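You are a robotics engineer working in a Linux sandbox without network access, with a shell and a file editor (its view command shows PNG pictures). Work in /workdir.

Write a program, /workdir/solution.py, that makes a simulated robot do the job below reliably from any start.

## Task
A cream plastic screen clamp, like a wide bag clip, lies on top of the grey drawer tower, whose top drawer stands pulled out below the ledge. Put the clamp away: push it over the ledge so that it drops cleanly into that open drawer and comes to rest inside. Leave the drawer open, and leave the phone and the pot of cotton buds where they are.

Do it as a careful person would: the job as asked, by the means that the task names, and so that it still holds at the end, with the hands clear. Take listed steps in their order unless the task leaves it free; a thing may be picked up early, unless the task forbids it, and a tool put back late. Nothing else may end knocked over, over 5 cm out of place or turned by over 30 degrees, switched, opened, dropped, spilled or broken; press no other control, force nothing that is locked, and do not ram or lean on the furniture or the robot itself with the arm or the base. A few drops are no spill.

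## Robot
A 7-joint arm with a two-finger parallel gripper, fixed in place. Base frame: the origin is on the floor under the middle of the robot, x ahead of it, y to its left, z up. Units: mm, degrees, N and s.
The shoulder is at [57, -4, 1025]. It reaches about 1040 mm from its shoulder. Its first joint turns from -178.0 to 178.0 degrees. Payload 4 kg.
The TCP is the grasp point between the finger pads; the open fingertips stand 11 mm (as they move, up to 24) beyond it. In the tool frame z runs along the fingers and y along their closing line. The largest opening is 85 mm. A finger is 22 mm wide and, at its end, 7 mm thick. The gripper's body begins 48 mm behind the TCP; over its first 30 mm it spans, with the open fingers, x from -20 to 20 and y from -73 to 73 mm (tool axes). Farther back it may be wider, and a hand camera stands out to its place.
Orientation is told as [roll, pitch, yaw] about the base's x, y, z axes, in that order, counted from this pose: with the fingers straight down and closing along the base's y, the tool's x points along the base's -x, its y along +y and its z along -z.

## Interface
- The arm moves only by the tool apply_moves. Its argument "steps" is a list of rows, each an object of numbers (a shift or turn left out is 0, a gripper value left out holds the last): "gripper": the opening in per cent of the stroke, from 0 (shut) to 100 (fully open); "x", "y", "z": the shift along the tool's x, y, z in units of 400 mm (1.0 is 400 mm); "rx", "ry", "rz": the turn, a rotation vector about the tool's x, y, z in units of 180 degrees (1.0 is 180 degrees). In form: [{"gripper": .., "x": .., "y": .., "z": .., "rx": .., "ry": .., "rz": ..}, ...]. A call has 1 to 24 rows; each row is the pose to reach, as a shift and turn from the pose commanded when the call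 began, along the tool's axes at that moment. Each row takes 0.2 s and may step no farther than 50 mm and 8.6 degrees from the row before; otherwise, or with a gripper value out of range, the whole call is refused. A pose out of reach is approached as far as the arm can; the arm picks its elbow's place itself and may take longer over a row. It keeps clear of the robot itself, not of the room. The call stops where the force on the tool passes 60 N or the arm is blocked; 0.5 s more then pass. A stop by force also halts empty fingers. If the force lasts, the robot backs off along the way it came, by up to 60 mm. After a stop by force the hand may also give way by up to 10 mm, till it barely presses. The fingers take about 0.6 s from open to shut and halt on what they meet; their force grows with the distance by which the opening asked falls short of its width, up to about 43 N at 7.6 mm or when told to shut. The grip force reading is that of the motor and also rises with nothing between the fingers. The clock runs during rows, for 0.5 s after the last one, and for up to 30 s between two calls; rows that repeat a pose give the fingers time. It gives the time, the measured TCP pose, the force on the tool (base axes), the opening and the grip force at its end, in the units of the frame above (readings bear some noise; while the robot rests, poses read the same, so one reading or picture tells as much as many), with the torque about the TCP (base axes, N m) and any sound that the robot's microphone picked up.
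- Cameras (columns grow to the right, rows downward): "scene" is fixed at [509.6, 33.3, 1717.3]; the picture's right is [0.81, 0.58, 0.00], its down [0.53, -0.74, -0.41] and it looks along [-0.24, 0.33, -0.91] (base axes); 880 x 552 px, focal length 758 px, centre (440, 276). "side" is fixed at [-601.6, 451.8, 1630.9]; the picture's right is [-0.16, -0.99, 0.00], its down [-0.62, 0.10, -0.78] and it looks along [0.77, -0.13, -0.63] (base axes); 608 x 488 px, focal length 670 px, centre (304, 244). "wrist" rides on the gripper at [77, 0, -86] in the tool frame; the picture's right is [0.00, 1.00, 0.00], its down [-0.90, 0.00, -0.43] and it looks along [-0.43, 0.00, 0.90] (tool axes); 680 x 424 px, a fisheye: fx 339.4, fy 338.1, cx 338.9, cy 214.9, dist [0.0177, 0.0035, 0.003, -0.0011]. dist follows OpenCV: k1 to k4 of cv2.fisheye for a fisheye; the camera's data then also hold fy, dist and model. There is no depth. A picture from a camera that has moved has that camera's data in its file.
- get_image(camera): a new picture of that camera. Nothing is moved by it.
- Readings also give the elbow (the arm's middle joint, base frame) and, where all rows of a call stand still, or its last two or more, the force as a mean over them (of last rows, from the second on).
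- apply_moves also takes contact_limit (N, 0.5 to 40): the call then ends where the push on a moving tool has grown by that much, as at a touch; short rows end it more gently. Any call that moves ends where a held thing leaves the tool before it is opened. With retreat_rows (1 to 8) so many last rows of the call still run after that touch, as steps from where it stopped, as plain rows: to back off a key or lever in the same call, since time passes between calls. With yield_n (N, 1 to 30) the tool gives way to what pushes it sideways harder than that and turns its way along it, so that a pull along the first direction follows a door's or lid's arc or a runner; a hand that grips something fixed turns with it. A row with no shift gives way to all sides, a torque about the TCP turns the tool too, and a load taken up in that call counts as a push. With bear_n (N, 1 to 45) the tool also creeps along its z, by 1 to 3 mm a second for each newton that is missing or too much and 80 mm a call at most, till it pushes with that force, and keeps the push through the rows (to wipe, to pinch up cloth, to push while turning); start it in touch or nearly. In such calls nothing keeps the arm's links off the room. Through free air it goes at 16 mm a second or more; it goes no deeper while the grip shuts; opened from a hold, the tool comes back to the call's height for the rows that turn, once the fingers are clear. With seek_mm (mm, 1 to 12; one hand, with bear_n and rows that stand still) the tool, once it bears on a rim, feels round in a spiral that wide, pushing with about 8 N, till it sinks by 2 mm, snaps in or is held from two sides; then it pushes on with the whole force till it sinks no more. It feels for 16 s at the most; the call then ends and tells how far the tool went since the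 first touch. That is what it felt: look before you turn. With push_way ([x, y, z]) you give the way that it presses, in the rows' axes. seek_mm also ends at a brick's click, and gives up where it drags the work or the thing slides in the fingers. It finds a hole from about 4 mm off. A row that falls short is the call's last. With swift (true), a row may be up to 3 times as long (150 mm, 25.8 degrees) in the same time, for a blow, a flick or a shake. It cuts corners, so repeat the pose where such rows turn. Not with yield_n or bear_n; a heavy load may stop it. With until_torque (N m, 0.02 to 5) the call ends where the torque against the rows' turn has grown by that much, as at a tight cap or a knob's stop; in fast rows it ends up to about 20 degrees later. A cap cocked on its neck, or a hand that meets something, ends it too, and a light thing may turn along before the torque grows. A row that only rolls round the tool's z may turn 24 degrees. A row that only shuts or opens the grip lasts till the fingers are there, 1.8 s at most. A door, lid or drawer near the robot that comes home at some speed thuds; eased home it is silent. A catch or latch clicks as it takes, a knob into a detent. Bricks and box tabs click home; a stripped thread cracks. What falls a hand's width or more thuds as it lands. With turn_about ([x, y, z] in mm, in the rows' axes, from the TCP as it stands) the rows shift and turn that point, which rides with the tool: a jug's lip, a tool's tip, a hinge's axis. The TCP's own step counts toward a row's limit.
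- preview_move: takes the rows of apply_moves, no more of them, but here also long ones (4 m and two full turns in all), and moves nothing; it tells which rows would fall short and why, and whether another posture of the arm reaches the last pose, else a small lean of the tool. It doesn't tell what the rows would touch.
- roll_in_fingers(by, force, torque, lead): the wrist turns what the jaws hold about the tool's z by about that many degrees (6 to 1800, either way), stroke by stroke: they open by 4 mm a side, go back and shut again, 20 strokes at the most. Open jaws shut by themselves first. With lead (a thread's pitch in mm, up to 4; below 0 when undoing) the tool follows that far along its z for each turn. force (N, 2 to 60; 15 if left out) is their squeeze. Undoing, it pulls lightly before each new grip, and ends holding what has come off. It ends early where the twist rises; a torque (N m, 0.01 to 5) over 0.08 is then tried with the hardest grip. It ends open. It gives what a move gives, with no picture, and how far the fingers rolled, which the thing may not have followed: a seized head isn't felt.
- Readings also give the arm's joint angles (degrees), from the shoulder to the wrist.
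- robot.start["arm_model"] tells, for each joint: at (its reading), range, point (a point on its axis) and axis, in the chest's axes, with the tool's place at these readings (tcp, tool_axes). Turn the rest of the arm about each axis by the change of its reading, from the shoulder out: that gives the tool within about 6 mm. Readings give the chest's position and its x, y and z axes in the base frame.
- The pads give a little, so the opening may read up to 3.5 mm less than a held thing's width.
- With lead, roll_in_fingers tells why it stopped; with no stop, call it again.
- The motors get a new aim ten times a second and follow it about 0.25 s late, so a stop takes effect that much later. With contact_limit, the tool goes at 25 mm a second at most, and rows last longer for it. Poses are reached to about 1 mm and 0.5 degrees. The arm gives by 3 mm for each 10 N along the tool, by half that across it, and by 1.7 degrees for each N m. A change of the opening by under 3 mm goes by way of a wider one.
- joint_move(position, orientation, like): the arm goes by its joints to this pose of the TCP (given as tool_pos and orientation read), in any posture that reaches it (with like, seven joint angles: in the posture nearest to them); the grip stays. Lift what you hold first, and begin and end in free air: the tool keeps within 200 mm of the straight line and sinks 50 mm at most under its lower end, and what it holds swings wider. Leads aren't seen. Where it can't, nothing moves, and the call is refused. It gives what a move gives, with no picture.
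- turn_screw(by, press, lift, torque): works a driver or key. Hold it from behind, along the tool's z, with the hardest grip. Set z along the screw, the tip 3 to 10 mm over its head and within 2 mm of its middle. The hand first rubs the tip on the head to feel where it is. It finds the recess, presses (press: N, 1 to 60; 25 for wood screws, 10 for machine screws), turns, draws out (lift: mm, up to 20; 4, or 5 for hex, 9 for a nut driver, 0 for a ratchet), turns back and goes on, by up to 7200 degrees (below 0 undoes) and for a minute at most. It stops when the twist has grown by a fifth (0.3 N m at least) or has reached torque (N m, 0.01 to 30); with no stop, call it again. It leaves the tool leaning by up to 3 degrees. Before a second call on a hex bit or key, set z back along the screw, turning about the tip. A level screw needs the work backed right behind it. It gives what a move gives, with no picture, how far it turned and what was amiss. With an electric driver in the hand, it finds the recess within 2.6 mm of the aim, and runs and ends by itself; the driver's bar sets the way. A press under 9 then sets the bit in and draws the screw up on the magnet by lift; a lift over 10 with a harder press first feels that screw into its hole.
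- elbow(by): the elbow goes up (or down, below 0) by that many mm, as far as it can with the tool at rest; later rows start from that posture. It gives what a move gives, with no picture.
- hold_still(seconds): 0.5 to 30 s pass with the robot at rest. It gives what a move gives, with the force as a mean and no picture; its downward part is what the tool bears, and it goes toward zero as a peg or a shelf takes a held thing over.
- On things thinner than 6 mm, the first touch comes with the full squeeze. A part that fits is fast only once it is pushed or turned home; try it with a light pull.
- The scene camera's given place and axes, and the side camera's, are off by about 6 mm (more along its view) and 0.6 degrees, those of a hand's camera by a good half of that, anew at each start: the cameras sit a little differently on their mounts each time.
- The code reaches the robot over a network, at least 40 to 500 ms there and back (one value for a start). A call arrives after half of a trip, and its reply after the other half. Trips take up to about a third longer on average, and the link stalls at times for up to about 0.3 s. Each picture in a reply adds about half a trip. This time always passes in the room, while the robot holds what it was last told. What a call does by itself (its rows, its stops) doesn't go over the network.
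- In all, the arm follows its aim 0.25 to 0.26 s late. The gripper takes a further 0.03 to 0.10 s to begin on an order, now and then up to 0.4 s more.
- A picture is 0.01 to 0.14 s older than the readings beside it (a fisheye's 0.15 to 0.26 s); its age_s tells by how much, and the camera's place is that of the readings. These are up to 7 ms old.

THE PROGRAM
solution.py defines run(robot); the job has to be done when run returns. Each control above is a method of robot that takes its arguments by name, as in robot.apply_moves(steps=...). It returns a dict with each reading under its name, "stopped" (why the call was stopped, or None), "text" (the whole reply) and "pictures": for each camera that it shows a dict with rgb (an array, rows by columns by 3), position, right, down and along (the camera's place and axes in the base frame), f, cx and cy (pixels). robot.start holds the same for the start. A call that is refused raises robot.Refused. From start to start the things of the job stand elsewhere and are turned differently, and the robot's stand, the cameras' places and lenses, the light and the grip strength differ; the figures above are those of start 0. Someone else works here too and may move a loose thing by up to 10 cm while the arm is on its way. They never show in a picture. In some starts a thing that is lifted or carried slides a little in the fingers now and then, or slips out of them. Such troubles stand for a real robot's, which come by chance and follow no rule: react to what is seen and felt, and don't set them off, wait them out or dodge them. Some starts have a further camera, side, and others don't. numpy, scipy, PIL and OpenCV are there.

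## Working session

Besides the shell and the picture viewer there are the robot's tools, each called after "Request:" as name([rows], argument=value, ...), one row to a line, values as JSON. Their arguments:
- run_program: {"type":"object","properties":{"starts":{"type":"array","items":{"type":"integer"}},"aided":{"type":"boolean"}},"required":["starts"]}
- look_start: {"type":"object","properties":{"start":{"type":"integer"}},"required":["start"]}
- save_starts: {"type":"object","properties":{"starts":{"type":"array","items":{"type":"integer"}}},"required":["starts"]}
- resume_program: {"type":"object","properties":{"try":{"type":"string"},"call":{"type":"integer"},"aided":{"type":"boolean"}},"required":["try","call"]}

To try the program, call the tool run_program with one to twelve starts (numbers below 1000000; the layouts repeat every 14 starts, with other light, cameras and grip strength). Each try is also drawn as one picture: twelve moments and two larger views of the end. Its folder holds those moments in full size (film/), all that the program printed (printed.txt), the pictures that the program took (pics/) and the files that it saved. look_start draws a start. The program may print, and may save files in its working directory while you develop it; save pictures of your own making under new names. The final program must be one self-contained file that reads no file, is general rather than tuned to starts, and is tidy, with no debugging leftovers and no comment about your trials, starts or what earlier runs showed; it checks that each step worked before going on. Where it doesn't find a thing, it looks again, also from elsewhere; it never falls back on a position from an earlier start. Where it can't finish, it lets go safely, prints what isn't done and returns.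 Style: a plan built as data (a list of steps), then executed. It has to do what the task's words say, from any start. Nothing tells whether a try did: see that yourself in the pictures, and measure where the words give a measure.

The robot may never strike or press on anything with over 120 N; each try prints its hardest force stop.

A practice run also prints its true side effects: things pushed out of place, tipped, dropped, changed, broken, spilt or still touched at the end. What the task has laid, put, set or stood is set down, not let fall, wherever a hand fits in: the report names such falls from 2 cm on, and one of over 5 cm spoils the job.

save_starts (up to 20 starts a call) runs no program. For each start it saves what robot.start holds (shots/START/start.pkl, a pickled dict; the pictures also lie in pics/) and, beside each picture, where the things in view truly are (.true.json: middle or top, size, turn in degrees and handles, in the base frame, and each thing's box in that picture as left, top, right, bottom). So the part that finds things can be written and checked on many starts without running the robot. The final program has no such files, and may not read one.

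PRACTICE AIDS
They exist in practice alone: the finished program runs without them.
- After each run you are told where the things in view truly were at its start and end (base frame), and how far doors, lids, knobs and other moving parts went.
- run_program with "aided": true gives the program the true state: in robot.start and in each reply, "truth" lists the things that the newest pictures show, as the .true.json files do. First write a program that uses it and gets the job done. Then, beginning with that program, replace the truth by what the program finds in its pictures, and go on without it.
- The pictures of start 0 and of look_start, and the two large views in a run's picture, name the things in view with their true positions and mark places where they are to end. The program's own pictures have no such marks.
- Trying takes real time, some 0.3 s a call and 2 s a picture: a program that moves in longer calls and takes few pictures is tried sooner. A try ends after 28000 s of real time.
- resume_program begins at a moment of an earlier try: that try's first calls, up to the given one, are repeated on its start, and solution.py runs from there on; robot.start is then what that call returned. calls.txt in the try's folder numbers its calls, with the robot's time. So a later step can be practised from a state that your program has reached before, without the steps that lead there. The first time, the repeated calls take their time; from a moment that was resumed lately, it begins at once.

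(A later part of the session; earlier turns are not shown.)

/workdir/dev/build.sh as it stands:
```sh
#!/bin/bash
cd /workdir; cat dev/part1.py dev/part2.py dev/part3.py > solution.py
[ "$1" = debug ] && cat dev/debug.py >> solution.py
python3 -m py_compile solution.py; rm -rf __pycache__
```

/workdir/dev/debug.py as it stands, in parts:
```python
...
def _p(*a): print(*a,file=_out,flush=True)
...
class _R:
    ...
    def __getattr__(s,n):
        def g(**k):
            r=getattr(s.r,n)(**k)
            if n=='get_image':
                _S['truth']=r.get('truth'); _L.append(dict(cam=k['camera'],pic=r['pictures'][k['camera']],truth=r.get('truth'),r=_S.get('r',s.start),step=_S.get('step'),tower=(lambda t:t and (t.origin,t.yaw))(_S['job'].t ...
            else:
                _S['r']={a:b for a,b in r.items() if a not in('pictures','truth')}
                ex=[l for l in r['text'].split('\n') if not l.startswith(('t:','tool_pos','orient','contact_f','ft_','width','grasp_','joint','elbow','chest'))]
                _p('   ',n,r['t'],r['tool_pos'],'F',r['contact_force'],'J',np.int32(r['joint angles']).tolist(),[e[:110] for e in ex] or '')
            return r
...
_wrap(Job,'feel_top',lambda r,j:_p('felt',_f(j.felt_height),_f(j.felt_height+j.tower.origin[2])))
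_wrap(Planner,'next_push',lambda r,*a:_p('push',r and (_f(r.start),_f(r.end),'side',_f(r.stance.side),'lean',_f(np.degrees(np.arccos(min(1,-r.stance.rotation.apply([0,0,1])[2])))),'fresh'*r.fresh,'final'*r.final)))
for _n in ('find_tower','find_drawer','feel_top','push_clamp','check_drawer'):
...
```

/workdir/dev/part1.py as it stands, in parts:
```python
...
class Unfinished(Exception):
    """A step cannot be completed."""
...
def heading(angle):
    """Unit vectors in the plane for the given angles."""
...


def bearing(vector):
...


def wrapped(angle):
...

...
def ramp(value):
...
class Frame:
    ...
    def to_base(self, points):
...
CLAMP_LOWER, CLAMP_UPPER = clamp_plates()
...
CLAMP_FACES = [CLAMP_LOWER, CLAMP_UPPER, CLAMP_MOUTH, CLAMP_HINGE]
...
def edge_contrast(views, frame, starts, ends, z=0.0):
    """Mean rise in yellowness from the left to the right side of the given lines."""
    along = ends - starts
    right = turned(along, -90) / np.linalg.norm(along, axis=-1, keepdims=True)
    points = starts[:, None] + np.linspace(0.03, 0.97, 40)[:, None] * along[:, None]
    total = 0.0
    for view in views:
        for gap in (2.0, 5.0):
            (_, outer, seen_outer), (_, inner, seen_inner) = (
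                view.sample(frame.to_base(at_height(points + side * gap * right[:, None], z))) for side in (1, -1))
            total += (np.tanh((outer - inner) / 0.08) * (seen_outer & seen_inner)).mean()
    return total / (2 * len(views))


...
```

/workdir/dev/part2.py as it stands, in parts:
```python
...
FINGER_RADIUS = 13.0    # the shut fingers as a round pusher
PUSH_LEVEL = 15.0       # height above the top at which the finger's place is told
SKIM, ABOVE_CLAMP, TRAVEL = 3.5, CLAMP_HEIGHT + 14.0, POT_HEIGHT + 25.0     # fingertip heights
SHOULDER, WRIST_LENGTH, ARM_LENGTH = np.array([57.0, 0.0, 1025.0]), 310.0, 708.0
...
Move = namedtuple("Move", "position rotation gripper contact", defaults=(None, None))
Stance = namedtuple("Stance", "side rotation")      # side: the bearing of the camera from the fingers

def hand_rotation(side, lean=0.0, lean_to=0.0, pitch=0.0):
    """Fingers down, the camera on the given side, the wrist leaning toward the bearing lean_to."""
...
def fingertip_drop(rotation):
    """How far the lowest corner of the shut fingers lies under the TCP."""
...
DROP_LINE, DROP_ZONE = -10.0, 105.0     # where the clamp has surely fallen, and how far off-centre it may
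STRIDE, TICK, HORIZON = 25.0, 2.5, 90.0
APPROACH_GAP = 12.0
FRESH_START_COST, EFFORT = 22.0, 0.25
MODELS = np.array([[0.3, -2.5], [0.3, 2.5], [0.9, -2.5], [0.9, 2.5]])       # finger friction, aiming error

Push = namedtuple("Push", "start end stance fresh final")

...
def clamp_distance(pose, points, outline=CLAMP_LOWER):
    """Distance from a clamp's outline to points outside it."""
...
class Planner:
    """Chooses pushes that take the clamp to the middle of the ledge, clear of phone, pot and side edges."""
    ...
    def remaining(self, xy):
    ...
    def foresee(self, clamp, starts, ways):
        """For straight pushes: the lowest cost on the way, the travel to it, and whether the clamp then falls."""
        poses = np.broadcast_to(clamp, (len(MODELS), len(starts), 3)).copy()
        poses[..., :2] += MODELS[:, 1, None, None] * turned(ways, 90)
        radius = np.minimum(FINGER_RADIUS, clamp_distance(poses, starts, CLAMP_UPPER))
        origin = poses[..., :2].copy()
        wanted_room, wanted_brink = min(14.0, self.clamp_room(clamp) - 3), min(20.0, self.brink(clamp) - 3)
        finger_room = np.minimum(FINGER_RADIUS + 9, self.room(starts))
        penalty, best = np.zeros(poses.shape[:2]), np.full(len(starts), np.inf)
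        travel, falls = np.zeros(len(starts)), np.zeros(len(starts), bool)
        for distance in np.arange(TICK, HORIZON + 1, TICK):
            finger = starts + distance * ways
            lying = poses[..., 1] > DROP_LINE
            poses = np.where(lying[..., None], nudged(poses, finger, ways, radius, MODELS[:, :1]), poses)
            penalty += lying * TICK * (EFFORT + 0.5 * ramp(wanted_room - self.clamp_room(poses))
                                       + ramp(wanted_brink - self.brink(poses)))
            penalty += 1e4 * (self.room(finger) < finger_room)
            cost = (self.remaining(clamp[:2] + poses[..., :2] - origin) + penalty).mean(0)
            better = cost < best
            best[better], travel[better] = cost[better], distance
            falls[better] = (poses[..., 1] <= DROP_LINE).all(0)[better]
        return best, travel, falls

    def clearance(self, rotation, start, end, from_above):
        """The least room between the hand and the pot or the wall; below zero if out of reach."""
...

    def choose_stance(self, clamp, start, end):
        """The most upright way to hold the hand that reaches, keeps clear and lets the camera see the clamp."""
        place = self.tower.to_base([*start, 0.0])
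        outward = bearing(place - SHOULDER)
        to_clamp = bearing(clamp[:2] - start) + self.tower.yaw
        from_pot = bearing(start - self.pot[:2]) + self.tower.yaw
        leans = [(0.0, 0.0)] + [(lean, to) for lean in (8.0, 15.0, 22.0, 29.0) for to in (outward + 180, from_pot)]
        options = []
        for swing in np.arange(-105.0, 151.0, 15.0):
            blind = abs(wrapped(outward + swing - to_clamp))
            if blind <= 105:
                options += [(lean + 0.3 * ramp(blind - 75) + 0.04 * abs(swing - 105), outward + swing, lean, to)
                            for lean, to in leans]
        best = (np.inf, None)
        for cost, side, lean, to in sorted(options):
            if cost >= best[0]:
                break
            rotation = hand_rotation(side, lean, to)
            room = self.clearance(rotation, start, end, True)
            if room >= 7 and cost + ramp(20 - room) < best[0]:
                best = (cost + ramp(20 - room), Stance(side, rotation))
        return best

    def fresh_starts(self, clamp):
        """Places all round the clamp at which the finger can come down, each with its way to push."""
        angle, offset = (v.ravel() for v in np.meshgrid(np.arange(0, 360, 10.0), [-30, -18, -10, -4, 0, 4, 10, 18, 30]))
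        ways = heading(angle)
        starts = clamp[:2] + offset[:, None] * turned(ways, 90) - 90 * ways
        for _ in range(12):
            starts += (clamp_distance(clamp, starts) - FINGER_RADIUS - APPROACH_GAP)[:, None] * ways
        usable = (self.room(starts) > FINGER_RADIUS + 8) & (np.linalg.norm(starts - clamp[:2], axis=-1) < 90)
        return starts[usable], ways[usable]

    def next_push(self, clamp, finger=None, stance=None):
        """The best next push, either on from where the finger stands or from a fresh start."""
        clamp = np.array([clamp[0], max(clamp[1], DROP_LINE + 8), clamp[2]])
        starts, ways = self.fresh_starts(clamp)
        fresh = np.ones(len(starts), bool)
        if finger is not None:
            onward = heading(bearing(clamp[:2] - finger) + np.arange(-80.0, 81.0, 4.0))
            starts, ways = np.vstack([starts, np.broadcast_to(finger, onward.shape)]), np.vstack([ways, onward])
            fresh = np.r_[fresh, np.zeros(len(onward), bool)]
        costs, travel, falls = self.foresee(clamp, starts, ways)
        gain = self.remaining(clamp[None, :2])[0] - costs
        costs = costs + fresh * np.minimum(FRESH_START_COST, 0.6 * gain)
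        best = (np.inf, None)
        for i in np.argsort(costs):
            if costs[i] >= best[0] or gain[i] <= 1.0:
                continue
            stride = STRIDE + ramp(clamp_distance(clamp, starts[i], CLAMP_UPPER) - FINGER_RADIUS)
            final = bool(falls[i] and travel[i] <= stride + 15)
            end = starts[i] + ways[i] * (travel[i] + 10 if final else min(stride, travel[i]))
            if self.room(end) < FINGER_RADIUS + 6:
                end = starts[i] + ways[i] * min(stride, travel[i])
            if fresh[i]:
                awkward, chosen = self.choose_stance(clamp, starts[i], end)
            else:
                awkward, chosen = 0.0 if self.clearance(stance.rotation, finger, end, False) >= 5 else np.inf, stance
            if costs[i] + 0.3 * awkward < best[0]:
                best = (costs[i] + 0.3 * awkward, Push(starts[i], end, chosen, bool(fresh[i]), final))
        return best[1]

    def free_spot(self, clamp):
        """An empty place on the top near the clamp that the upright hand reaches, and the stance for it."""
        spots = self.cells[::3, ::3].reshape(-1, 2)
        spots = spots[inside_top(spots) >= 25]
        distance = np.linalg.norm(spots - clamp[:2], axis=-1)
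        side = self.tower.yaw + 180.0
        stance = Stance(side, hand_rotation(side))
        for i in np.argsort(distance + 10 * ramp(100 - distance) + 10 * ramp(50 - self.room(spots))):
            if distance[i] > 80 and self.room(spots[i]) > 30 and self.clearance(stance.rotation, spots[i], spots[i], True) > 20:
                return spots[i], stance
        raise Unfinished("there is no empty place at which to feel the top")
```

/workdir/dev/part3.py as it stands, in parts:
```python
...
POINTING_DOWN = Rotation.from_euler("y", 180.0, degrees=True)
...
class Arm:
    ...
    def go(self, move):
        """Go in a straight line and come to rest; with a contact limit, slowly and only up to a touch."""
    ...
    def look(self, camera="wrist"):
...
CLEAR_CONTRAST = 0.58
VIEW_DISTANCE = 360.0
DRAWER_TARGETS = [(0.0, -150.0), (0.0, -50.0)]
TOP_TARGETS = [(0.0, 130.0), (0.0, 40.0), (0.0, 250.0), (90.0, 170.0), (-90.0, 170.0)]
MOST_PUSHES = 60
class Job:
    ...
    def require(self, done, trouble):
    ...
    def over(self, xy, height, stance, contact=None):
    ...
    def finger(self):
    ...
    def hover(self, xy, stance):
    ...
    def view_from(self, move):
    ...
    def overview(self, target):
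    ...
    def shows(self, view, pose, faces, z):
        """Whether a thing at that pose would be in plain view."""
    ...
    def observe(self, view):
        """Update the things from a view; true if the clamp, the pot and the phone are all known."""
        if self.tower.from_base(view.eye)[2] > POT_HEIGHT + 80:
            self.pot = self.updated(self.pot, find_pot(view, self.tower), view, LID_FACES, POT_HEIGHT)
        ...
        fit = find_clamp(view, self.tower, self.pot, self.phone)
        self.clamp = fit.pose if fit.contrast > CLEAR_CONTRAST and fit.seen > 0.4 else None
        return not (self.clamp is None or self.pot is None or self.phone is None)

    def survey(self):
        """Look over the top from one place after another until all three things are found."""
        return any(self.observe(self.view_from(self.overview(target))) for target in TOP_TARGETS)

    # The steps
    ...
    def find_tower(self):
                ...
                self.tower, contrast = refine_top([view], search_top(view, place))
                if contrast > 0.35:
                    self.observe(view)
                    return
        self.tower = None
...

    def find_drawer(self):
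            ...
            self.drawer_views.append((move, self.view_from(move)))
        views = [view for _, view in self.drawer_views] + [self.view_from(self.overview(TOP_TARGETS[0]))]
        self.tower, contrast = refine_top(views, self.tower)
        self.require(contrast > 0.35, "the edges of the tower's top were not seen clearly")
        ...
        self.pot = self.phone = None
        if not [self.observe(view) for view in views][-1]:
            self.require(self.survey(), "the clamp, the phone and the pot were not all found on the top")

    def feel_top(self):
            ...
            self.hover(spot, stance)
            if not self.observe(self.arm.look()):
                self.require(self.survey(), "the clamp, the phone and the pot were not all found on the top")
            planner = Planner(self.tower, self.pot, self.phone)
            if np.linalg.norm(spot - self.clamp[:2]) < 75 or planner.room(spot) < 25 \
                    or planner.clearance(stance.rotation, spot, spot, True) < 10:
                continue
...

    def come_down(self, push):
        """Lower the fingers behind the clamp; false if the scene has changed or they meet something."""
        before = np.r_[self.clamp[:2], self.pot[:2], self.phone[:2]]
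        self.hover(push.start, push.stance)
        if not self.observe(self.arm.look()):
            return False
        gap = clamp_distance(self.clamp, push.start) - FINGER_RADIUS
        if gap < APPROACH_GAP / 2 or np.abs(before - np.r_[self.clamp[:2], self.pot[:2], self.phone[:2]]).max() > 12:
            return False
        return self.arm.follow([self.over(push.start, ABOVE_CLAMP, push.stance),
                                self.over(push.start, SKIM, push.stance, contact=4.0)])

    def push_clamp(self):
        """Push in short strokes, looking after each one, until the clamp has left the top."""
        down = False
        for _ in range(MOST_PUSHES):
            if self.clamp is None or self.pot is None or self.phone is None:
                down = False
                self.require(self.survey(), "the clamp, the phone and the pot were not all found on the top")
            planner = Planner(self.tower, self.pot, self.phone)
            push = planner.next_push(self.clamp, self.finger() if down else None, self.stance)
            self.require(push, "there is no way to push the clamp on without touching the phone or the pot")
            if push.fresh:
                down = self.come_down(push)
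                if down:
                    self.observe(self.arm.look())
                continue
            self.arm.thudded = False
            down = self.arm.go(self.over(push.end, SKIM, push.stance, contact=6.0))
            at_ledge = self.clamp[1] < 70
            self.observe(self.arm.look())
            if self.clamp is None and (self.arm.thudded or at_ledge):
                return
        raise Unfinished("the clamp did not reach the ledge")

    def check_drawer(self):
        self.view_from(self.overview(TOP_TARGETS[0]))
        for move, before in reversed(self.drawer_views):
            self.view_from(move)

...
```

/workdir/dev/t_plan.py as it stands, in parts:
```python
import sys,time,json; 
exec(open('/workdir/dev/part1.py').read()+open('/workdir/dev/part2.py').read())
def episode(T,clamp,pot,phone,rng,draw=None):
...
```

```bash
cd /workdir && python3 - <<'EOF'
import re
p=open('dev/part2.py').read()
p=p.replace("SKIM, ABOVE_CLAMP, TRAVEL = 3.5,","SKIM, ABOVE_CLAMP, TRAVEL = 2.5,")
p=p.replace('''Stance = namedtuple("Stance", "side rotation")      # side: the bearing of the camera from the fingers''',
'''Stance = namedtuple("Stance", "side lean rotation")     # side: the bearing of the camera from the fingers''')
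p=p.replace('''STRIDE, TICK, HORIZON = 25.0, 2.5, 90.0
APPROACH_GAP = 12.0
FRESH_START_COST, EFFORT = 22.0, 0.25
''','''STRIDE, LAST_STRIDE, OVERRUN = 25.0, 55.0, 30.0     # the last stroke goes on well past the tipping point
TICK, HORIZON = 2.5, 90.0
APPROACH_GAP = 12.0
FRESH_START_COST, EFFORT, LEAN_COST = 22.0, 0.25, 0.04
''')
p=p.replace('''"start end stance fresh final")''','''"start end stance fresh")''')
p=p.replace("falls[better] = (poses[..., 1] <= DROP_LINE).all(0)[better]","falls[better] = (poses[..., 1] <= 0).all(0)[better]")
old=p[p.index("    def choose_stance"):p.index("    def fresh_starts")]
new='''    def choose_stance(self, clamp, start, end):
        """The most upright way to hold the hand that reaches, keeps clear and lets the camera see the clamp."""
        place = self.tower.to_base([*start, 0.0])
        outward = bearing(place - SHOULDER)
        to_clamp = bearing(clamp[:2] - start) + self.tower.yaw
        from_pot = bearing(start - self.pot[:2]) + self.tower.yaw
        leans = [(0.0, 0.0)] + [(lean, to) for lean in (8.0, 15.0, 22.0, 29.0) for to in (outward + 180, from_pot)]
        options = []
        for swing in np.arange(-105.0, 151.0, 15.0):
            blind = abs(wrapped(outward + swing - to_clamp))
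            if blind <= 105:
                cost = 0.1 * ramp(blind - 75) + 0.012 * abs(swing - 105)
                options += [(cost + LEAN_COST * lean ** 2, outward + swing, lean, to) for lean, to in leans]
        best = (np.inf, None)
        for cost, side, lean, to in sorted(options):
            if cost >= best[0]:
                break
            rotation = hand_rotation(side, lean, to)
            room = self.clearance(rotation, start, end, True)
            cost += 0.6 * ramp(20 - room)
            if room >= 7 and cost < best[0]:
                best = (cost, Stance(side, lean, rotation))
        return best

'''
p=p.replace(old,new)
old=p[p.index("    def next_push"):p.index("    def free_spot")]
new='''    def stroke_end(self, clamp, start, way, travel, falls):
        """Where to stop and look again; a stroke that tips the clamp is not broken off."""
        gap = ramp(clamp_distance(clamp, start, CLAMP_UPPER) - FINGER_RADIUS)
        if not falls or travel > gap + LAST_STRIDE:
            return start + way * min(travel, gap + STRIDE)
        ends = start + way * (travel + np.linspace(0.0, OVERRUN, 7)[:, None])
        free = np.cumprod(self.room(ends[1:]) > FINGER_RADIUS + 6)
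        return ends[free.sum()]

    def next_push(self, clamp, finger=None, stance=None):
        """The best next push, either on from where the finger stands or from a fresh start."""
        clamp = np.array([clamp[0], max(clamp[1], 0.0), clamp[2]])
        starts, ways = self.fresh_starts(clamp)
        fresh = np.ones(len(starts), bool)
        if finger is not None:
            onward = heading(bearing(clamp[:2] - finger) + np.arange(-80.0, 81.0, 4.0))
            starts, ways = np.vstack([starts, np.broadcast_to(finger, onward.shape)]), np.vstack([ways, onward])
            fresh = np.r_[fresh, np.zeros(len(onward), bool)]
        costs, travel, falls = self.foresee(clamp, starts, ways)
        gain = self.remaining(clamp[None, :2])[0] - costs
        costs = costs + fresh * np.minimum(FRESH_START_COST, 0.6 * gain)
        best = (np.inf, None)
        for i in np.argsort(costs):
            if costs[i] >= best[0] or gain[i] <= 1.0:
                continue
            end = self.stroke_end(clamp, starts[i], ways[i], travel[i], falls[i])
            if fresh[i]:
                awkward, chosen = self.choose_stance(clamp, starts[i], end)
            else:
                clear = self.clearance(stance.rotation, finger, end, False) >= 5
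                awkward, chosen = LEAN_COST * stance.lean ** 2 if clear else np.inf, stance
            if costs[i] + awkward < best[0]:
                best = (costs[i] + awkward, Push(starts[i], end, chosen, bool(fresh[i])))
        return best[1]

'''
p=p.replace(old,new)
p=p.replace("stance = Stance(side, hand_rotation(side))","stance = Stance(side, 0.0, hand_rotation(side))")
open('dev/part2.py','w').write(p)

p=open('dev/part3.py').read()
p=p.replace("DRAWER_TARGETS = [(0.0, -150.0), (0.0, -50.0)]","DRAWER_TARGETS = [(70.0, -130.0), (-40.0, -130.0)]")
p=p.replace('''        self.clamp = fit.pose if fit.contrast > CLEAR_CONTRAST and fit.seen > 0.4 else None
''','''        if fit.contrast > CLEAR_CONTRAST + 0.8 * ramp(0.4 - fit.seen) and fit.seen > 0.2:
            self.clamp = fit.pose
        elif self.clamp is not None and self.shows(view, self.clamp, CLAMP_FACES, 0.0):
            self.clamp = None
''')
old=p[p.index("    def come_down"):p.index("    def check_drawer")]
new='''    def come_down(self, push):
        """Lower the fingers behind the clamp, looking on the way; false if things have moved or are met."""
        before = self.places()
        self.hover(push.start, push.stance)
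        for height, contact in ((ABOVE_CLAMP, None), (SKIM, 4.0)):
            if not self.observe(self.arm.look()) or np.abs(self.places() - before).max() > 12:
                return False
            if clamp_distance(self.clamp, push.start) < FINGER_RADIUS + APPROACH_GAP / 2:
                return False
            if not self.arm.go(self.over(push.start, height, push.stance, contact)):
                return False
        return True

    def push_clamp(self):
        """Push in short strokes, looking after each one, until the clamp has left the top."""
        down = False
        for _ in range(MOST_PUSHES):
            if not self.all_known():
                down = False
                if not self.survey(TOP_TARGETS[:1] if self.arm.thudded else TOP_TARGETS) and self.clamp is None:
                    return
                self.ensure_known()
            self.arm.thudded = False
            planner = Planner(self.tower, self.pot, self.phone)
            push = planner.next_push(self.clamp, self.finger() if down else None, self.stance)
            self.require(push, "there is no way to push the clamp on without touching the phone or the pot")
            if push.fresh:
                down = self.come_down(push)
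            else:
                down = self.arm.go(self.over(push.end, SKIM, push.stance, contact=6.0))
                self.clamp = None
            if not self.arm.thudded:
                self.observe(self.arm.look())
        raise Unfinished("the clamp did not reach the ledge")

'''
p=p.replace(old,new)
p=p.replace('''        return not (self.clamp is None or self.pot is None or self.phone is None)

    def survey(self):
        """Look over the top from one place after another until all three things are found."""
        return any(self.observe(self.view_from(self.overview(target))) for target in TOP_TARGETS)
''','''        return self.all_known()

    def all_known(self):
        return not (self.clamp is None or self.pot is None or self.phone is None)

    def places(self):
        return np.array([self.clamp[:2], self.pot[:2], self.phone[:2]])

    def survey(self, targets):
        """Look over the top from one place after another until all three things are found."""
        return any(self.observe(self.view_from(self.overview(target))) for target in targets)

    def ensure_known(self):
        self.require(self.all_known() or self.survey(TOP_TARGETS), "the clamp, the phone and the pot were not all found")
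''')
p=p.replace('''        if not [self.observe(view) for view in views][-1]:
            self.require(self.survey(), "the clamp, the phone and the pot were not all found on the top")
''','''        for view in views:
            self.observe(view)
        self.ensure_known()
''')
p=p.replace('''            if not self.observe(self.arm.look()):
                self.require(self.survey(), "the clamp, the phone and the pot were not all found on the top")
            planner = Planner(self.tower, self.pot, self.phone)
''','''            if not self.observe(self.arm.look()):
                self.ensure_known()
                continue
            planner = Planner(self.tower, self.pot, self.phone)
''')
p=p.replace('''        self.view_from(self.overview(TOP_TARGETS[0]))
        for move, before in reversed''','''        for move, before in reversed''')
p=p.replace("if contrast > 0.35:\n                    self.observe(view)","if contrast > 0.28:\n                    self.observe(view)")
open('dev/part3.py','w').write(p)
p=open('dev/debug.py').read()
p=p.replace(",'final'*r.final","")
p=p.replace("_p('   ',n,r['t'],r['tool_pos'],","_p('   ',n,r['t'],r['tool_pos'],'h%.1f'%(r['tool_pos'][2]-880-fingertip_drop(Rotation.from_euler('xyz',r['orientation'],degrees=True)*POINTING_DOWN)),")
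open('dev/debug.py','w').write(p)
EOF
nproc; (python3 dev/t_plan.py 0 1 14; ) 2>&1 | tail -n 16
```

```text
2
0 [ 20. 194.  80.] ok (10, 2) room 17 brink 104 [  0.  -1. 134.] [8, 8]
1 [158. 127.  46.] ok (6, 1) room 66 brink 37 [58. -0. 47.] [8]
2 [ 91. 118.  66.] ok (5, 1) room 46 brink 81 [29. -0. 76.] [15]
3 [117. 117.  91.] ok (5, 1) room 45 brink 43 [72. -1. 76.] [15]
4 [104.  46.  37.] ok (3, 1) room 86 brink 45 [52. -0. 28.] [8]
5 [161. 110. -89.] ok (6, 2) room 62 brink 34 [  64.   -0. -108.] [15, 8]
6 [119.  65. 212.] ok (3, 1) room 82 brink 41 [ 67.  -0. 208.] [0]
7 [143. 128. 222.] ok (7, 1) room 21 brink 52 [ 18.  -0. 225.] [0]
8 [ 64.  39. 210.] ok (2, 1) room 132 brink 69 [ 27.  -0. 212.] [0]
9 [127. 124.  42.] ok (7, 1) room 60 brink 68 [17. -1. 57.] [8]
10 [89. 91. 53.] ok (4, 1) room 79 brink 80 [21. -0. 57.] [8]
11 [115.  87. 206.] ok (5, 1) room 39 brink 64 [ 40.  -0. 218.] [15]
12 [103.  51.   5.] ok (3, 1) room 131 brink 44 [60. -0. 33.] [0]
13 [144.  91.  12.] ok (6, 1) room 58 brink 43 [59. -0. 30.] [0]
Counter({'ok': 14}) [5.14285714 1.14285714] 0.3s/step
```

```bash
cd /workdir && (timeout 550 python3 dev/t_plan.py 1 1 140 > /tmp/p1.txt 2>&1; tail -n 20 /tmp/p1.txt)
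```

```text
16 [146. 177.  86.] stuck (0, 0) room 9 brink 49 [146. 177.  86.] []
42 [ 42. 277.  68.] stuck (2, 1) room 10 brink 78 [ 42. 312.  51.] [8]
Counter({'ok': 138, 'stuck': 2}) [4.67142857 1.20714286] 0.3s/step
```

View /tmp/a.png

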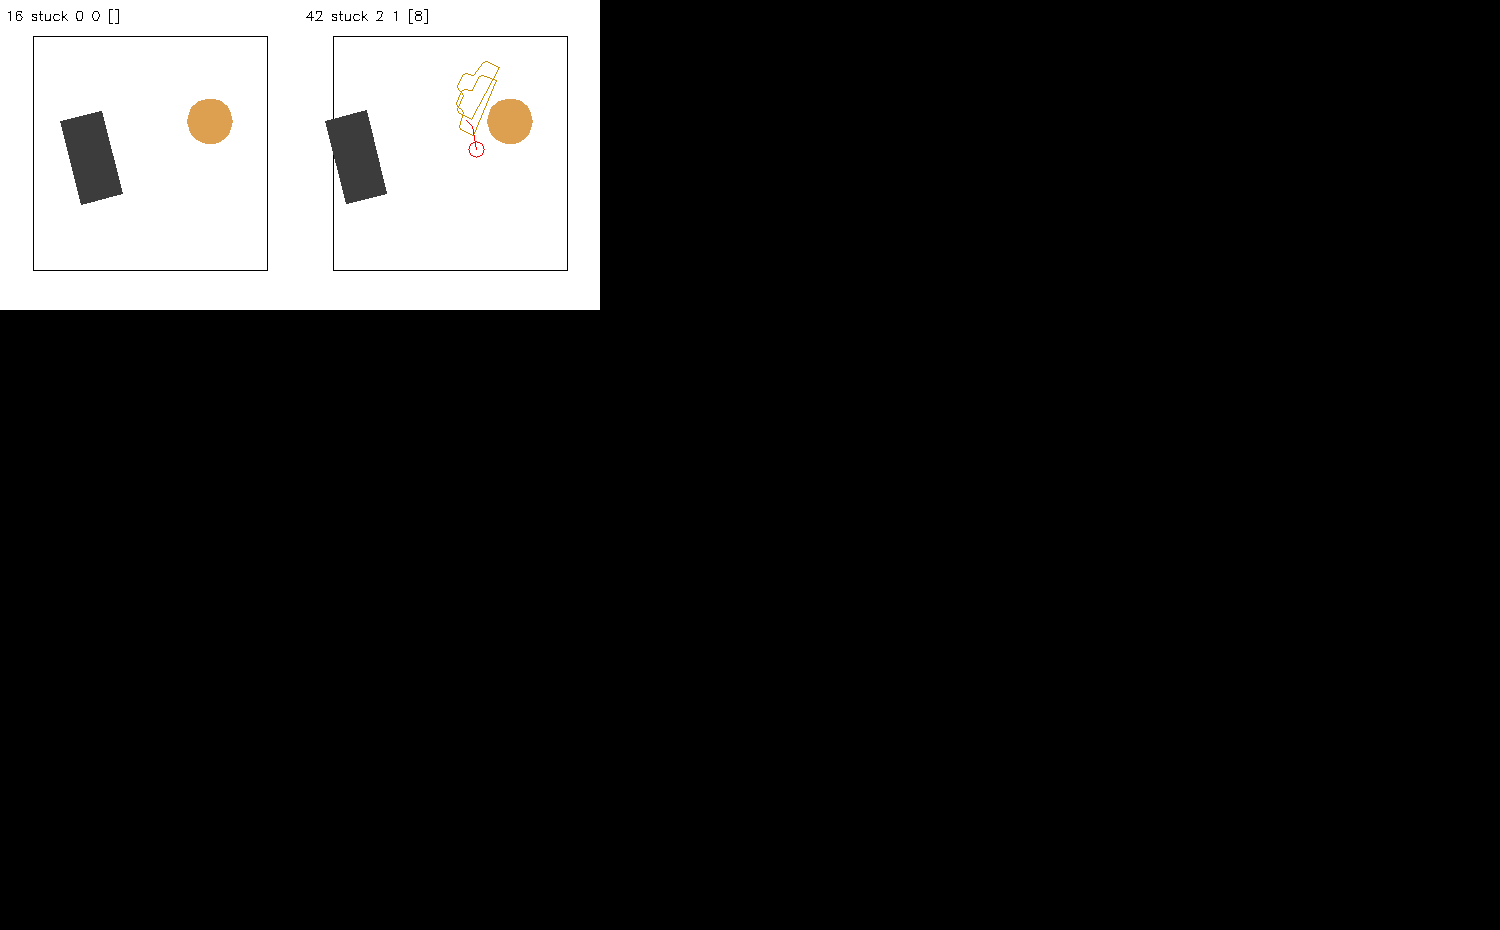

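```bash
cd /workdir && dev/build.sh debug
```

```text
(no output)
```

Request:
run_program(starts=[0,2,5,8,6,11], aided=true)

```text
start 0: the program ran to its end; ended at 82 s after 43 calls; force stops 0; side effects: none; picture: runs/007_start0/film.png
truly, at the start (base frame, mm): screen clamp middle [468.0, 476.0, 887.0], turned 35.0 degrees; top drawer tower drawer inside top [314.0, 343.0, 665.0], turned -45.0 degrees; cotton bud pot middle [566.0, 453.0, 927.0], turned -45.0 degrees; clamp jaw middle [471.0, 471.0, 894.0], turned to -19.0 degrees (shut 0.0, open 20.0)
truly, at the end (base frame, mm): screen clamp middle [248.0, 296.0, 676.0], turned 157.0 degrees; top drawer tower drawer inside top [314.0, 343.0, 665.0], turned -45.0 degrees; cotton bud pot middle [566.0, 453.0, 927.0], turned -45.0 degrees; phone middle [341.0, 592.0, 884.0], turned -31.0 degrees; top drawer tower drawer middle [311.0, 339.0, 729.0], slid to 200.0 (shut 0.0, open 304.0)
truly, parts that move: clamp jaw turns from 0 (shut) to 20 (open) degrees: -19 at the start, -19 to -19 on the way, -19 at the end; power key slides from 0 (shut) to 1 (open) mm: -0 at the start, -0 to -0 on the way, -0 at the end; top drawer tower drawer slides from 0 (shut) to 304 (open) mm: 200 at the start, 200 to 200 on the way, 200 at the end; second drawer tower drawer slides from 0 (shut) to 304 (open) mm: 0 at the start, 0 to 0 on the way, 0 at the end; bath lid turns from 0 (shut) to 100 (open) degrees: -0 at the start, -0 to -0 on the way, -0 at the end; start key slides from 0 (shut) to 2 (open) mm: -0 at the start, -0 to -0 on the way, -0 at the end
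Stopped: there is no way to push the clamp on without touching the phone or the pot. Not done: push the clamp over the ledge; check that the clamp lies in the drawer.

start 2: the program ran to its end; ended at 69 s after 37 calls; force stops 0; side effects: none; picture: runs/007_start2/film.png
truly, at the start (base frame, mm): screen clamp middle [537.0, 373.0, 887.0], turned 21.0 degrees; top drawer tower drawer inside top [385.0, 343.0, 665.0], turned -45.0 degrees
truly, at the end (base frame, mm): screen clamp middle [358.0, 351.0, 672.0], turned -20.0 degrees; top drawer tower drawer inside top [385.0, 343.0, 665.0], turned -45.0 degrees; top drawer tower drawer middle [382.0, 339.0, 729.0], slid to 199.9 (shut 0.0, open 304.0); cotton bud pot middle [636.0, 453.0, 927.0], turned -45.0 degrees; phone middle [454.0, 550.0, 884.0], turned -31.0 degrees; coiled cable middle [315.0, 224.0, 686.0], turned -46.0 degrees
truly, parts that move: clamp jaw turns from 0 (shut) to 20 (open) degrees: -19 at the start, -19 to -19 on the way, -19 at the end; top drawer tower drawer slides from 0 (shut) to 304 (open) mm: 200 at the start, 199.9 to 200 on the way, 199.9 at the end; bath lid turns from 0 (shut) to 100 (open) degrees: -0 at the start, -0 to -0 on the way, -0 at the end; second drawer tower drawer slides from 0 (shut) to 304 (open) mm: 0 at the start, 0 to 0 on the way, 0 at the end; power key slides from 0 (shut) to 1 (open) mm: -0 at the start, -0 to -0 on the way, -0 at the end
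The clamp lies in the open drawer.

start 5: the program ran to its end; ended at 19 s after 10 calls; force stops 0; side effects: none; picture: runs/007_start5/film.png
truly, at the start (base frame, mm): screen clamp middle [621.0, 344.0, 887.0], turned -134.0 degrees; top drawer tower drawer inside top [420.0, 378.0, 665.0], turned -45.0 degrees
truly, at the end (base frame, mm): screen clamp middle [621.0, 344.0, 887.0], turned -134.0 degrees; top drawer tower drawer inside top [420.0, 378.0, 665.0], turned -45.0 degrees; cotton bud pot middle [672.0, 488.0, 927.0], turned -45.0 degrees; clamp jaw middle [616.0, 349.0, 894.0], turned to -19.0 degrees (shut 0.0, open 20.0); phone middle [449.0, 492.0, 884.0], turned -31.0 degrees; top drawer tower drawer middle [417.0, 375.0, 729.0], slid to 200.0 (shut 0.0, open 304.0); coiled cable middle [351.0, 259.0, 686.0], turned -46.0 degrees
truly, parts that move: clamp jaw turns from 0 (shut) to 20 (open) degrees: -19 at the start, -19 to -19 on the way, -19 at the end; top drawer tower drawer slides from 0 (shut) to 304 (open) mm: 200 at the start, 200 to 200 on the way, 200 at the end; bath lid turns from 0 (shut) to 100 (open) degrees: -0 at the start, -0 to -0 on the way, -0 at the end
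Stopped: the edges of the tower's top were not seen clearly. Not done: find the open drawer and the things on the top; feel the height of the top; push the clamp over the ledge; check that the clamp lies in the drawer.

start 8: the program ran to its end; ended at 21 s after 10 calls; force stops 0; side effects: none; picture: runs/007_start8/film.png
truly, at the start (base frame, mm): screen clamp middle [462.0, 326.0, 887.0], turned 165.0 degrees; top drawer tower drawer inside top [385.0, 343.0, 665.0], turned -45.0 degrees; bottle cap middle [0.0, 438.0, 923.0], turned -45.0 degrees; water bottle middle [0.0, 438.0, 844.0], turned -45.0 degrees; bath lid middle [108.0, 624.0, 877.0], turned to -0.0 degrees (shut 0.0, open 100.0); start key middle [92.0, 557.0, 787.0], slid to -0.0 (shut 0.0, open 2.0); ultrasonic bath middle [110.0, 626.0, 816.0], turned -45.0 degrees; screen cloth middle [-73.0, 524.0, 763.0], its own corners [[-167.0, 515.0, 763.0], [-66.0, 436.0, 765.0], [17.0, 533.0, 763.0], [-84.0, 612.0, 763.0]], 100% lying open
truly, at the end (base frame, mm): screen clamp middle [462.0, 326.0, 887.0], turned 165.0 degrees; top drawer tower drawer inside top [385.0, 343.0, 665.0], turned -45.0 degrees; cotton bud pot middle [636.0, 453.0, 927.0], turned -45.0 degrees; phone middle [427.0, 577.0, 884.0], turned -31.0 degrees; clamp jaw middle [464.0, 333.0, 894.0], turned to -19.0 degrees (shut 0.0, open 20.0); top drawer tower drawer middle [382.0, 339.0, 729.0], slid to 200.0 (shut 0.0, open 304.0); bottom right spares cabinet drawer middle [310.0, 882.0, 1019.0], slid to 0.0 (shut 0.0, open 125.0); third right spares cabinet drawer middle [310.0, 882.0, 1092.0], slid to 0.0 (shut 0.0, open 125.0)
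truly, parts that move: bath lid turns from 0 (shut) to 100 (open) degrees: -0 at the start, -0 to -0 on the way, -0 at the end; start key slides from 0 (shut) to 2 (open) mm: -0 at the start, -0 to -0 on the way, -0 at the end; clamp jaw turns from 0 (shut) to 20 (open) degrees: -19 at the start, -19 to -19 on the way, -19 at the end; top drawer tower drawer slides from 0 (shut) to 304 (open) mm: 200 at the start, 200 to 200 on the way, 200 at the end; bottom right spares cabinet drawer slides from 0 (shut) to 125 (open) mm: 0 at the start, 0 to 0 on the way, 0 at the end; third right spares cabinet drawer slides from 0 (shut) to 125 (open) mm: 0 at the start, 0 to 0 on the way, 0 at the end
Stopped: the edges of the tower's top were not seen clearly. Not done: find the open drawer and the things on the top; feel the height of the top; push the clamp over the ledge; check that the clamp lies in the drawer.

start 6: the program ran to its end; ended at 147 s after 67 calls; force stops 0; side effects: none; picture: runs/007_start6/film.png
truly, at the start (base frame, mm): screen clamp middle [484.0, 340.0, 887.0], turned 167.0 degrees; top drawer tower drawer inside top [350.0, 378.0, 665.0], turned -45.0 degrees; clamp jaw middle [485.0, 347.0, 894.0], turned to -19.0 degrees (shut 0.0, open 20.0)
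truly, at the end (base frame, mm): screen clamp middle [396.0, 309.0, 676.0], turned 128.0 degrees; top drawer tower drawer inside top [350.0, 378.0, 665.0], turned -45.0 degrees; phone middle [416.0, 529.0, 884.0], turned -31.0 degrees; cotton bud pot middle [601.0, 488.0, 927.0], turned -45.0 degrees; top drawer tower drawer middle [346.0, 375.0, 729.0], slid to 200.0 (shut 0.0, open 304.0); coiled cable middle [280.0, 259.0, 686.0], turned -46.0 degrees
truly, parts that move: clamp jaw turns from 0 (shut) to 20 (open) degrees: -19 at the start, -19 to -19 on the way, -19 at the end; top drawer tower drawer slides from 0 (shut) to 304 (open) mm: 200 at the start, 200 to 200 on the way, 200 at the end; second drawer tower drawer slides from 0 (shut) to 304 (open) mm: 0 at the start, 0 to 0 on the way, 0 at the end; power key slides from 0 (shut) to 1 (open) mm: -0 at the start, -0 to -0 on the way, -0 at the end
The clamp lies in the open drawer.

start 11: the program ran to its end; ended at 94 s after 55 calls; force stops 0; side effects: none; picture: runs/007_start11/film.png
truly, at the start (base frame, mm): screen clamp middle [567.0, 359.0, 887.0], turned 161.0 degrees; top drawer tower drawer inside top [420.0, 378.0, 665.0], turned -45.0 degrees; bottle cap middle [35.0, 474.0, 923.0], turned -45.0 degrees; water bottle middle [35.0, 474.0, 844.0], turned -45.0 degrees; phone middle [465.0, 508.0, 884.0], turned -31.0 degrees; clamp jaw middle [569.0, 365.0, 894.0], turned to -19.0 degrees (shut 0.0, open 20.0); coiled cable middle [249.0, 363.0, 700.0], turned -44.0 degrees; bath lid middle [143.0, 659.0, 877.0], turned to -0.0 degrees (shut 0.0, open 100.0); coiled cable middle [249.0, 363.0, 686.0], turned -44.0 degrees; top drawer tower drawer middle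 [417.0, 375.0, 729.0], slid to 200.0 (shut 0.0, open 304.0); start key middle [127.0, 593.0, 787.0], slid to -0.0 (shut 0.0, open 2.0)
truly, at the end (base frame, mm): screen clamp middle [385.0, 288.0, 687.0], turned 106.0 degrees; top drawer tower drawer inside top [420.0, 378.0, 665.0], turned -45.0 degrees; phone middle [465.0, 508.0, 884.0], turned -31.0 degrees; cotton bud pot middle [672.0, 488.0, 927.0], turned -45.0 degrees; top drawer tower drawer middle [417.0, 375.0, 729.0], slid to 200.0 (shut 0.0, open 304.0)
truly, parts that move: clamp jaw turns from 0 (shut) to 20 (open) degrees: -19 at the start, -19 to -19 on the way, -19 at the end; bath lid turns from 0 (shut) to 100 (open) degrees: -0 at the start, -0 to -0 on the way, -0 at the end; top drawer tower drawer slides from 0 (shut) to 304 (open) mm: 200 at the start, 200 to 200 on the way, 200 at the end; start key slides from 0 (shut) to 2 (open) mm: -0 at the start, -0 to -0 on the way, -0 at the end; second drawer tower drawer slides from 0 (shut) to 304 (open) mm: 0 at the start, 0 to 0 on the way, 0 at the end; power key slides from 0 (shut) to 1 (open) mm: -0 at the start, -0 to -0 on the way, -0 at the end
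The clamp lies in the open drawer.
```

```bash
cd /workdir && cat > dev/log.sh <<'EOF'
#!/bin/bash
sed -n "/== ${2:-push_clamp}/,\$p" /workdir/runs/$1/dbg.txt | sed -E "s/\['mean force[^]]*\]'\]//; s/'mean force[^]]*\]', //; s/the force on the tool changed.*'/FORCE'/; s/ J \[/ J[/; s/, /,/g; s/apply_moves/mv/" | cut -c1-190
EOF
chmod +x dev/log.sh; dev/log.sh 007_start0 | tail -n 14; echo; dev/log.sh 007_start5 find_tower; dev/log.sh 007_start8 find_tower; echo; dev/log.sh 007_start6
```

```text
    mv 64.2 [379.8,460.3,908.3] h2.0 F [-0.8,-0.3,-0.3] J[57,31,2,92,0,40,117] 
obs 15 clamp [-30.0,64.0,110.0] err [-1.4,-1.5,1.6] tilt 0 pot [105.0,244.0,0.0] phone [-152.0,186.0,14.0]  0.89/0.88 0.74/0.91
push ([-33.2,124.1],[-31.9,99.1],'side',172.7,'lean',15.0,'')
    mv 67.8 [364.1,442.1,909.3] h3.0 F [0.4,-0.1,0.0] J[58,28,3,97,-1,38,118] 
obs 16 clamp [-27.0,40.0,112.0] err [-0.9,-1.7,0.6] tilt 0 pot [105.0,244.0,0.0] phone [-153.0,186.0,14.0]  0.87/1.00 0.76/0.70
push ([-31.7,100.1],[-25.5,20.3],'side',172.7,'lean',15.0,'')
    mv 73.8 [313.5,381.7,909.1] h2.8 F [-0.3,0.0,0.7] J[59,20,3,112,0,32,115] 
obs 17 clamp None err None tilt 13 pot [105.0,244.0,0.0] phone [-153.0,186.0,14.0]  0.84/0.96 0.50/0.26
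    mv 76.6 [313.3,381.2,1026.0] h119.7 F [0.7,-0.4,-0.5] J[58,11,1,99,1,54,115] ['heard: thud']
    mv 79.2 [425.0,410.2,1126.7] h219.9 F [0.2,0.3,0.1] J[37,33,7,51,-30,98,102] 
obs 18 clamp None err None tilt 143 pot [105.0,244.0,0.0] phone [-155.0,187.0,14.0]  0.31/1.00 0.82/1.00 0.07/1.00
    mv 81.8 [370.1,357.1,1127.1] h220.7 F [0.2,0.2,0.5] J[38,23,9,67,-28,95,104] 
obs 19 clamp [100.0,304.0,252.0] err [113.9,387.4,50.6] tilt 143 pot [105.0,244.0,0.0] phone [-156.0,187.0,14.0]  0.92/0.55 0.84/1.00 0.95/0.22
push None

== find_tower
spot (np.float64(0.6751686268131857),array([629.,355.,850.]))
    joint_move 8.4 [548.3,311.3,1115.7] h208.5 F [-0.4,0.4,1.1] J[19,34,1,52,-28,91,105] 
    hold_still 9.4 [548.1,311.4,1115.5] h208.3 F [0.1,0.6,0.1] J[19,34,1,52,-28,91,105] 
top [494.0,436.4,790.0] [504.1,428.1,792.0] -44.2 0.36
obs 1 clamp None err None tilt 0 pot None phone None  0.39/1.00 0.46/1.00 0.50/1.00
== find_drawer
    mv 14.0 [487.0,264.8,1041.1] h134.7 F [-0.8,-0.4,-0.3] J[17,34,0,64,-22,92,118] 
    mv 15.9 [408.3,341.2,1040.5] h134.1 F [-0.1,0.0,0.4] J[27,28,-3,74,-22,84,109] 
    mv 18.4 [561.9,444.2,1030.6] h123.2 F [-0.6,0.2,0.3] J[26,45,-4,49,-26,77,114] 
top [504.1,428.1,792.0] [502.3,421.9,802.7] -44.2 0.1
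== find_tower
spot (np.float64(0.81620291294503),array([450.5,337. ,850. ]))
    joint_move 7.7 [407.6,310.3,1119.4] h213.0 F [0.2,0.9,-0.4] J[30,23,8,69,-27,95,107] 
    hold_still 9.1 [407.1,310.6,1119.7] h213.3 F [-0.1,-0.2,0.5] J[30,23,8,69,-27,95,107] 
top [422.8,449.5,790.0] [423.8,452.2,794.9] -45.3 0.34
obs 1 clamp [175.0,314.0,90.0] err [61.2,370.8,-120.3] tilt 0 pot None phone None  0.39/1.00 0.45/1.00 0.70/0.60
== find_drawer
    mv 14.1 [403.1,288.4,1045.3] h138.9 F [0.3,0.6,0.4] J[28,24,6,81,-26,85,117] 
    mv 16.9 [327.0,365.1,1044.9] h138.5 F [0.3,-0.1,-0.4] J[38,20,2,86,-26,78,105] 
    mv 20.4 [505.2,482.8,1037.7] h130.3 F [-0.6,-0.1,0.0] J[35,44,2,48,-30,81,107] 
top [423.8,452.2,794.9] [423.9,448.2,796.0] -45.1 0.07

== push_clamp
push ([170.5,124.1],[146.6,95.5],'side',140.0,'lean',0.0,'fresh')
    mv 37.5 [488.5,450.0,1024.8] h120.8 F [-0.2,-1.0,-0.3] J[48,47,5,38,-3,94,90] 
    mv 39.8 [562.4,353.1,1024.1] h120.0 F [0.8,0.6,-0.6] J[36,45,3,41,-2,92,106] 
obs 6 clamp [121.0,65.0,212.0] err [-1.3,1.4,-0.0] tilt 0 pot [102.0,248.0,0.0] phone [-60.0,146.0,14.0]  0.89/1.00 0.25/1.00 0.81/1.00
    mv 43.0 [562.9,355.3,951.5] h47.4 F [0.1,-0.1,-0.3] J[37,46,4,52,-3,80,106] 
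obs 7 clamp [121.0,65.0,212.0] err [-1.3,1.4,-0.0] tilt 0 pot [102.0,248.0,0.0] phone [-60.0,146.0,14.0]  0.36/0.57 0.81/1.00
    mv 47.9 [562.2,353.8,907.0] h2.9 F [0.0,-1.6,0.3] J[36,48,4,58,-3,73,106] 
obs 8 clamp [121.0,66.0,212.0] err [-1.3,2.4,-0.0] tilt 0 pot [102.0,248.0,0.0] phone [-60.0,146.0,14.0]  0.29/0.73 0.76/0.94
push ([170.7,124.0],[146.9,96.2],'side',140.0,'lean',0.0,'')
    mv 52.8 [526.3,352.0,907.3] h3.2 F [0.4,0.5,-0.9] J[38,43,3,67,-3,69,104] 
obs 9 clamp [117.0,57.0,208.0] err [-2.2,1.0,1.0] tilt 0 pot [102.0,248.0,0.0] phone [-60.0,146.0,14.0]  0.49/0.45 0.81/0.83
push ([169.6,113.5],[145.6,84.9],'side',139.9,'lean',0.0,'fresh')
    mv 56.5 [527.5,351.2,1025.1] h121.1 F [0.2,-0.3,0.4] J[38,39,4,52,-3,87,104] 
    mv 58.0 [554.0,347.3,1024.9] h120.8 F [0.3,0.0,0.3] J[36,43,4,46,-3,90,106] 
obs 10 clamp [117.0,57.0,206.0] err [-1.5,1.7,-1.0] tilt 0 pot [102.0,248.0,0.0] phone [-60.0,146.0,14.0]  0.88/1.00 0.27/1.00 0.82/1.00
    mv 61.3 [553.7,346.9,953.7] h49.7 F [0.7,0.5,0.6] J[37,44,5,57,-3,78,107] 
obs 11 clamp [118.0,57.0,206.0] err [-0.5,1.7,-1.0] tilt 0 pot [102.0,248.0,0.0] phone [-60.0,146.0,14.0]  0.33/0.61 0.82/0.99
    mv 66.4 [554.5,347.9,907.1] h3.1 F [0.1,0.3,0.5] J[37,46,4,61,-3,71,107] 
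obs 12 clamp [118.0,58.0,206.0] err [-0.5,2.7,-1.0] tilt 0 pot [102.0,248.0,0.0] phone [-60.0,146.0,14.0]  0.34/0.61 0.79/0.87
push ([169.5,114.4],[150.9,82.8],'side',139.9,'lean',0.0,'')
    mv 71.3 [519.1,338.4,907.2] h3.2 F [0.3,-0.4,0.4] J[38,41,4,71,-3,67,105] 
obs 13 clamp [111.0,45.0,202.0] err [-1.6,2.9,-0.0] tilt 0 pot [102.0,248.0,0.0] phone [-60.0,146.0,14.0]  0.52/0.46 0.81/0.78
push ([151.2,82.6],[138.3,61.2],'side',139.9,'lean',0.0,'')
    mv 75.8 [495.4,333.0,908.2] h4.2 F [0.1,0.0,2.5] J[40,38,5,76,-4,64,105] 
obs 14 clamp [106.0,32.0,196.0] err [-0.0,2.4,-0.0] tilt 0 pot [102.0,248.0,0.0] phone [-60.0,146.0,14.0]  0.38/0.54 0.82/0.59
push ([170.6,73.9],[138.3,55.3],'side',139.1,'lean',0.0,'fresh')
    mv 79.5 [495.4,332.5,1024.7] h120.7 F [-0.1,0.7,-0.5] J[39,34,4,63,-2,82,104] 
    mv 81.3 [527.5,319.9,1023.6] h119.6 F [-0.2,-0.1,-0.9] J[36,36,4,58,-2,84,106] 
obs 15 clamp [105.0,31.0,196.0] err [-1.0,1.4,-0.0] tilt 0 pot [102.0,249.0,0.0] phone [-60.0,146.0,14.0]  0.89/0.76 0.20/1.00 0.82/0.84
    mv 84.6 [526.9,319.0,952.9] h48.9 F [0.2,0.9,0.2] J[37,38,5,68,-3,73,107] 
obs 16 clamp [105.0,31.0,196.0] err [-1.0,1.4,-0.0] tilt 0 pot [102.0,249.0,0.0] phone [-60.0,146.0,14.0]  0.23/0.78 0.82/0.63
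    mv 89.7 [526.7,318.7,906.5] h2.5 F [-0.7,0.0,-0.3] J[36,41,4,72,-3,66,107] 
obs 17 clamp [105.0,30.0,198.0] err [-1.0,0.4,2.0] tilt 0 pot [102.0,249.0,0.0] phone [-60.0,146.0,14.0]  0.25/0.86 0.87/0.48
push ([170.5,74.1],[137.9,52.1],'side',139.1,'lean',0.0,'')
    mv 94.7 [488.2,326.2,907.7] h3.7 F [0.1,-0.6,-0.3] J[39,37,4,79,-3,63,104] 
obs 18 clamp [98.0,22.0,194.0] err [-1.3,2.3,2.0] tilt 0 pot [102.0,249.0,0.0] phone [-60.0,146.0,14.0]  0.55/0.44 0.85/0.47
push ([164.5,60.4],[132.3,41.8],'side',139.5,'lean',0.0,'fresh')
    mv 98.4 [487.5,327.1,1024.4] h120.4 F [-0.6,0.7,0.8] J[40,32,5,65,-3,81,104] 
    mv 100.0 [512.3,313.7,1024.1] h120.1 F [-0.1,0.4,1.0] J[37,34,5,62,-3,83,106] 
obs 19 clamp [99.0,22.0,194.0] err [-0.3,2.3,2.0] tilt 0 pot [102.0,249.0,0.0] phone [-60.0,146.0,14.0]  0.89/0.67 0.18/1.00 0.83/0.66
    mv 103.3 [513.3,313.0,952.7] h48.7 F [-0.2,0.2,0.1] J[37,36,6,71,-4,71,107] 
obs 20 clamp [98.0,21.0,194.0] err [-1.3,1.3,2.0] tilt 0 pot [102.0,249.0,0.0] phone [-60.0,146.0,14.0]  0.23/0.77 0.86/0.51
    mv 108.4 [512.9,314.2,907.3] h3.3 F [-0.4,-0.3,0.5] J[37,39,5,76,-3,64,107] 
obs 21 clamp [97.0,21.0,194.0] err [-2.3,1.3,2.0] tilt 0 pot [102.0,249.0,0.0] phone [-60.0,146.0,14.0]  0.40/0.52 0.87/0.45
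push ([163.9,61.1],[131.1,41.5],'side',139.5,'lean',0.0,'')
    mv 113.5 [476.5,323.5,908.1] h4.1 F [0.8,0.3,1.4] J[40,36,4,81,-3,62,104] 
obs 22 clamp [93.0,16.0,190.0] err [-0.9,1.9,-0.0] tilt 0 pot [102.0,249.0,0.0] phone [-60.0,146.0,14.0]  0.71/0.34 0.84/0.43
push ([161.3,51.5],[72.1,19.0],'side',139.7,'lean',0.0,'fresh')
    mv 117.2 [475.7,325.0,1025.3] h121.3 F [0.0,-0.1,0.5] J[40,30,5,68,-3,80,103] 
    mv 119.0 [504.7,309.4,1024.8] h120.8 F [-0.2,-0.2,0.1] J[37,33,5,64,-3,82,106] 
obs 23 clamp [93.0,15.0,190.0] err [-0.9,0.9,-0.0] tilt 0 pot [102.0,249.0,0.0] phone [-60.0,146.0,14.0]  0.90/0.63 0.16/1.00 0.84/0.55
    mv 122.2 [504.2,310.6,952.2] h48.2 F [0.8,-0.2,0.7] J[38,35,6,74,-4,70,107] 
obs 24 clamp [93.0,15.0,190.0] err [-0.9,0.9,-0.0] tilt 0 pot [102.0,249.0,0.0] phone [-60.0,146.0,14.0]  0.23/0.77 0.86/0.48
    mv 127.3 [505.1,309.1,907.6] h3.6 F [-0.8,-0.6,-0.1] J[37,38,5,78,-3,63,107] 
obs 25 clamp [93.0,15.0,192.0] err [-0.9,0.9,2.0] tilt 0 pot [102.0,249.0,0.0] phone [-60.0,146.0,14.0]  0.39/0.53 0.85/0.40
push ([162.0,52.0],[76.1,5.9],'side',139.7,'lean',0.0,'')
    mv 134.6 [412.3,337.5,907.4] h3.4 F [-0.7,-1.0,-0.7] J[46,31,5,90,-3,58,98] ['heard: thud']
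    mv 136.8 [411.8,339.1,1024.5] h120.5 F [-0.8,0.9,0.3] J[46,25,4,77,-2,76,97] 
    mv 139.1 [443.9,428.0,1122.2] h215.0 F [-0.9,-0.6,-0.7] J[33,32,-1,54,-27,89,102] 
obs 26 clamp None err None tilt 143 pot [102.0,249.0,0.0] phone [-60.0,146.0,14.0]  0.32/1.00 0.91/1.00 0.06/1.00
== check_drawer
    mv 143.3 [258.1,297.9,1126.1] h219.7 F [0.1,-0.2,-0.3] J[31,6,-3,90,-24,87,101] 
    mv 146.1 [336.9,221.8,1125.8] h219.4 F [0.2,0.0,0.3] J[20,10,2,85,-23,95,116] 
```

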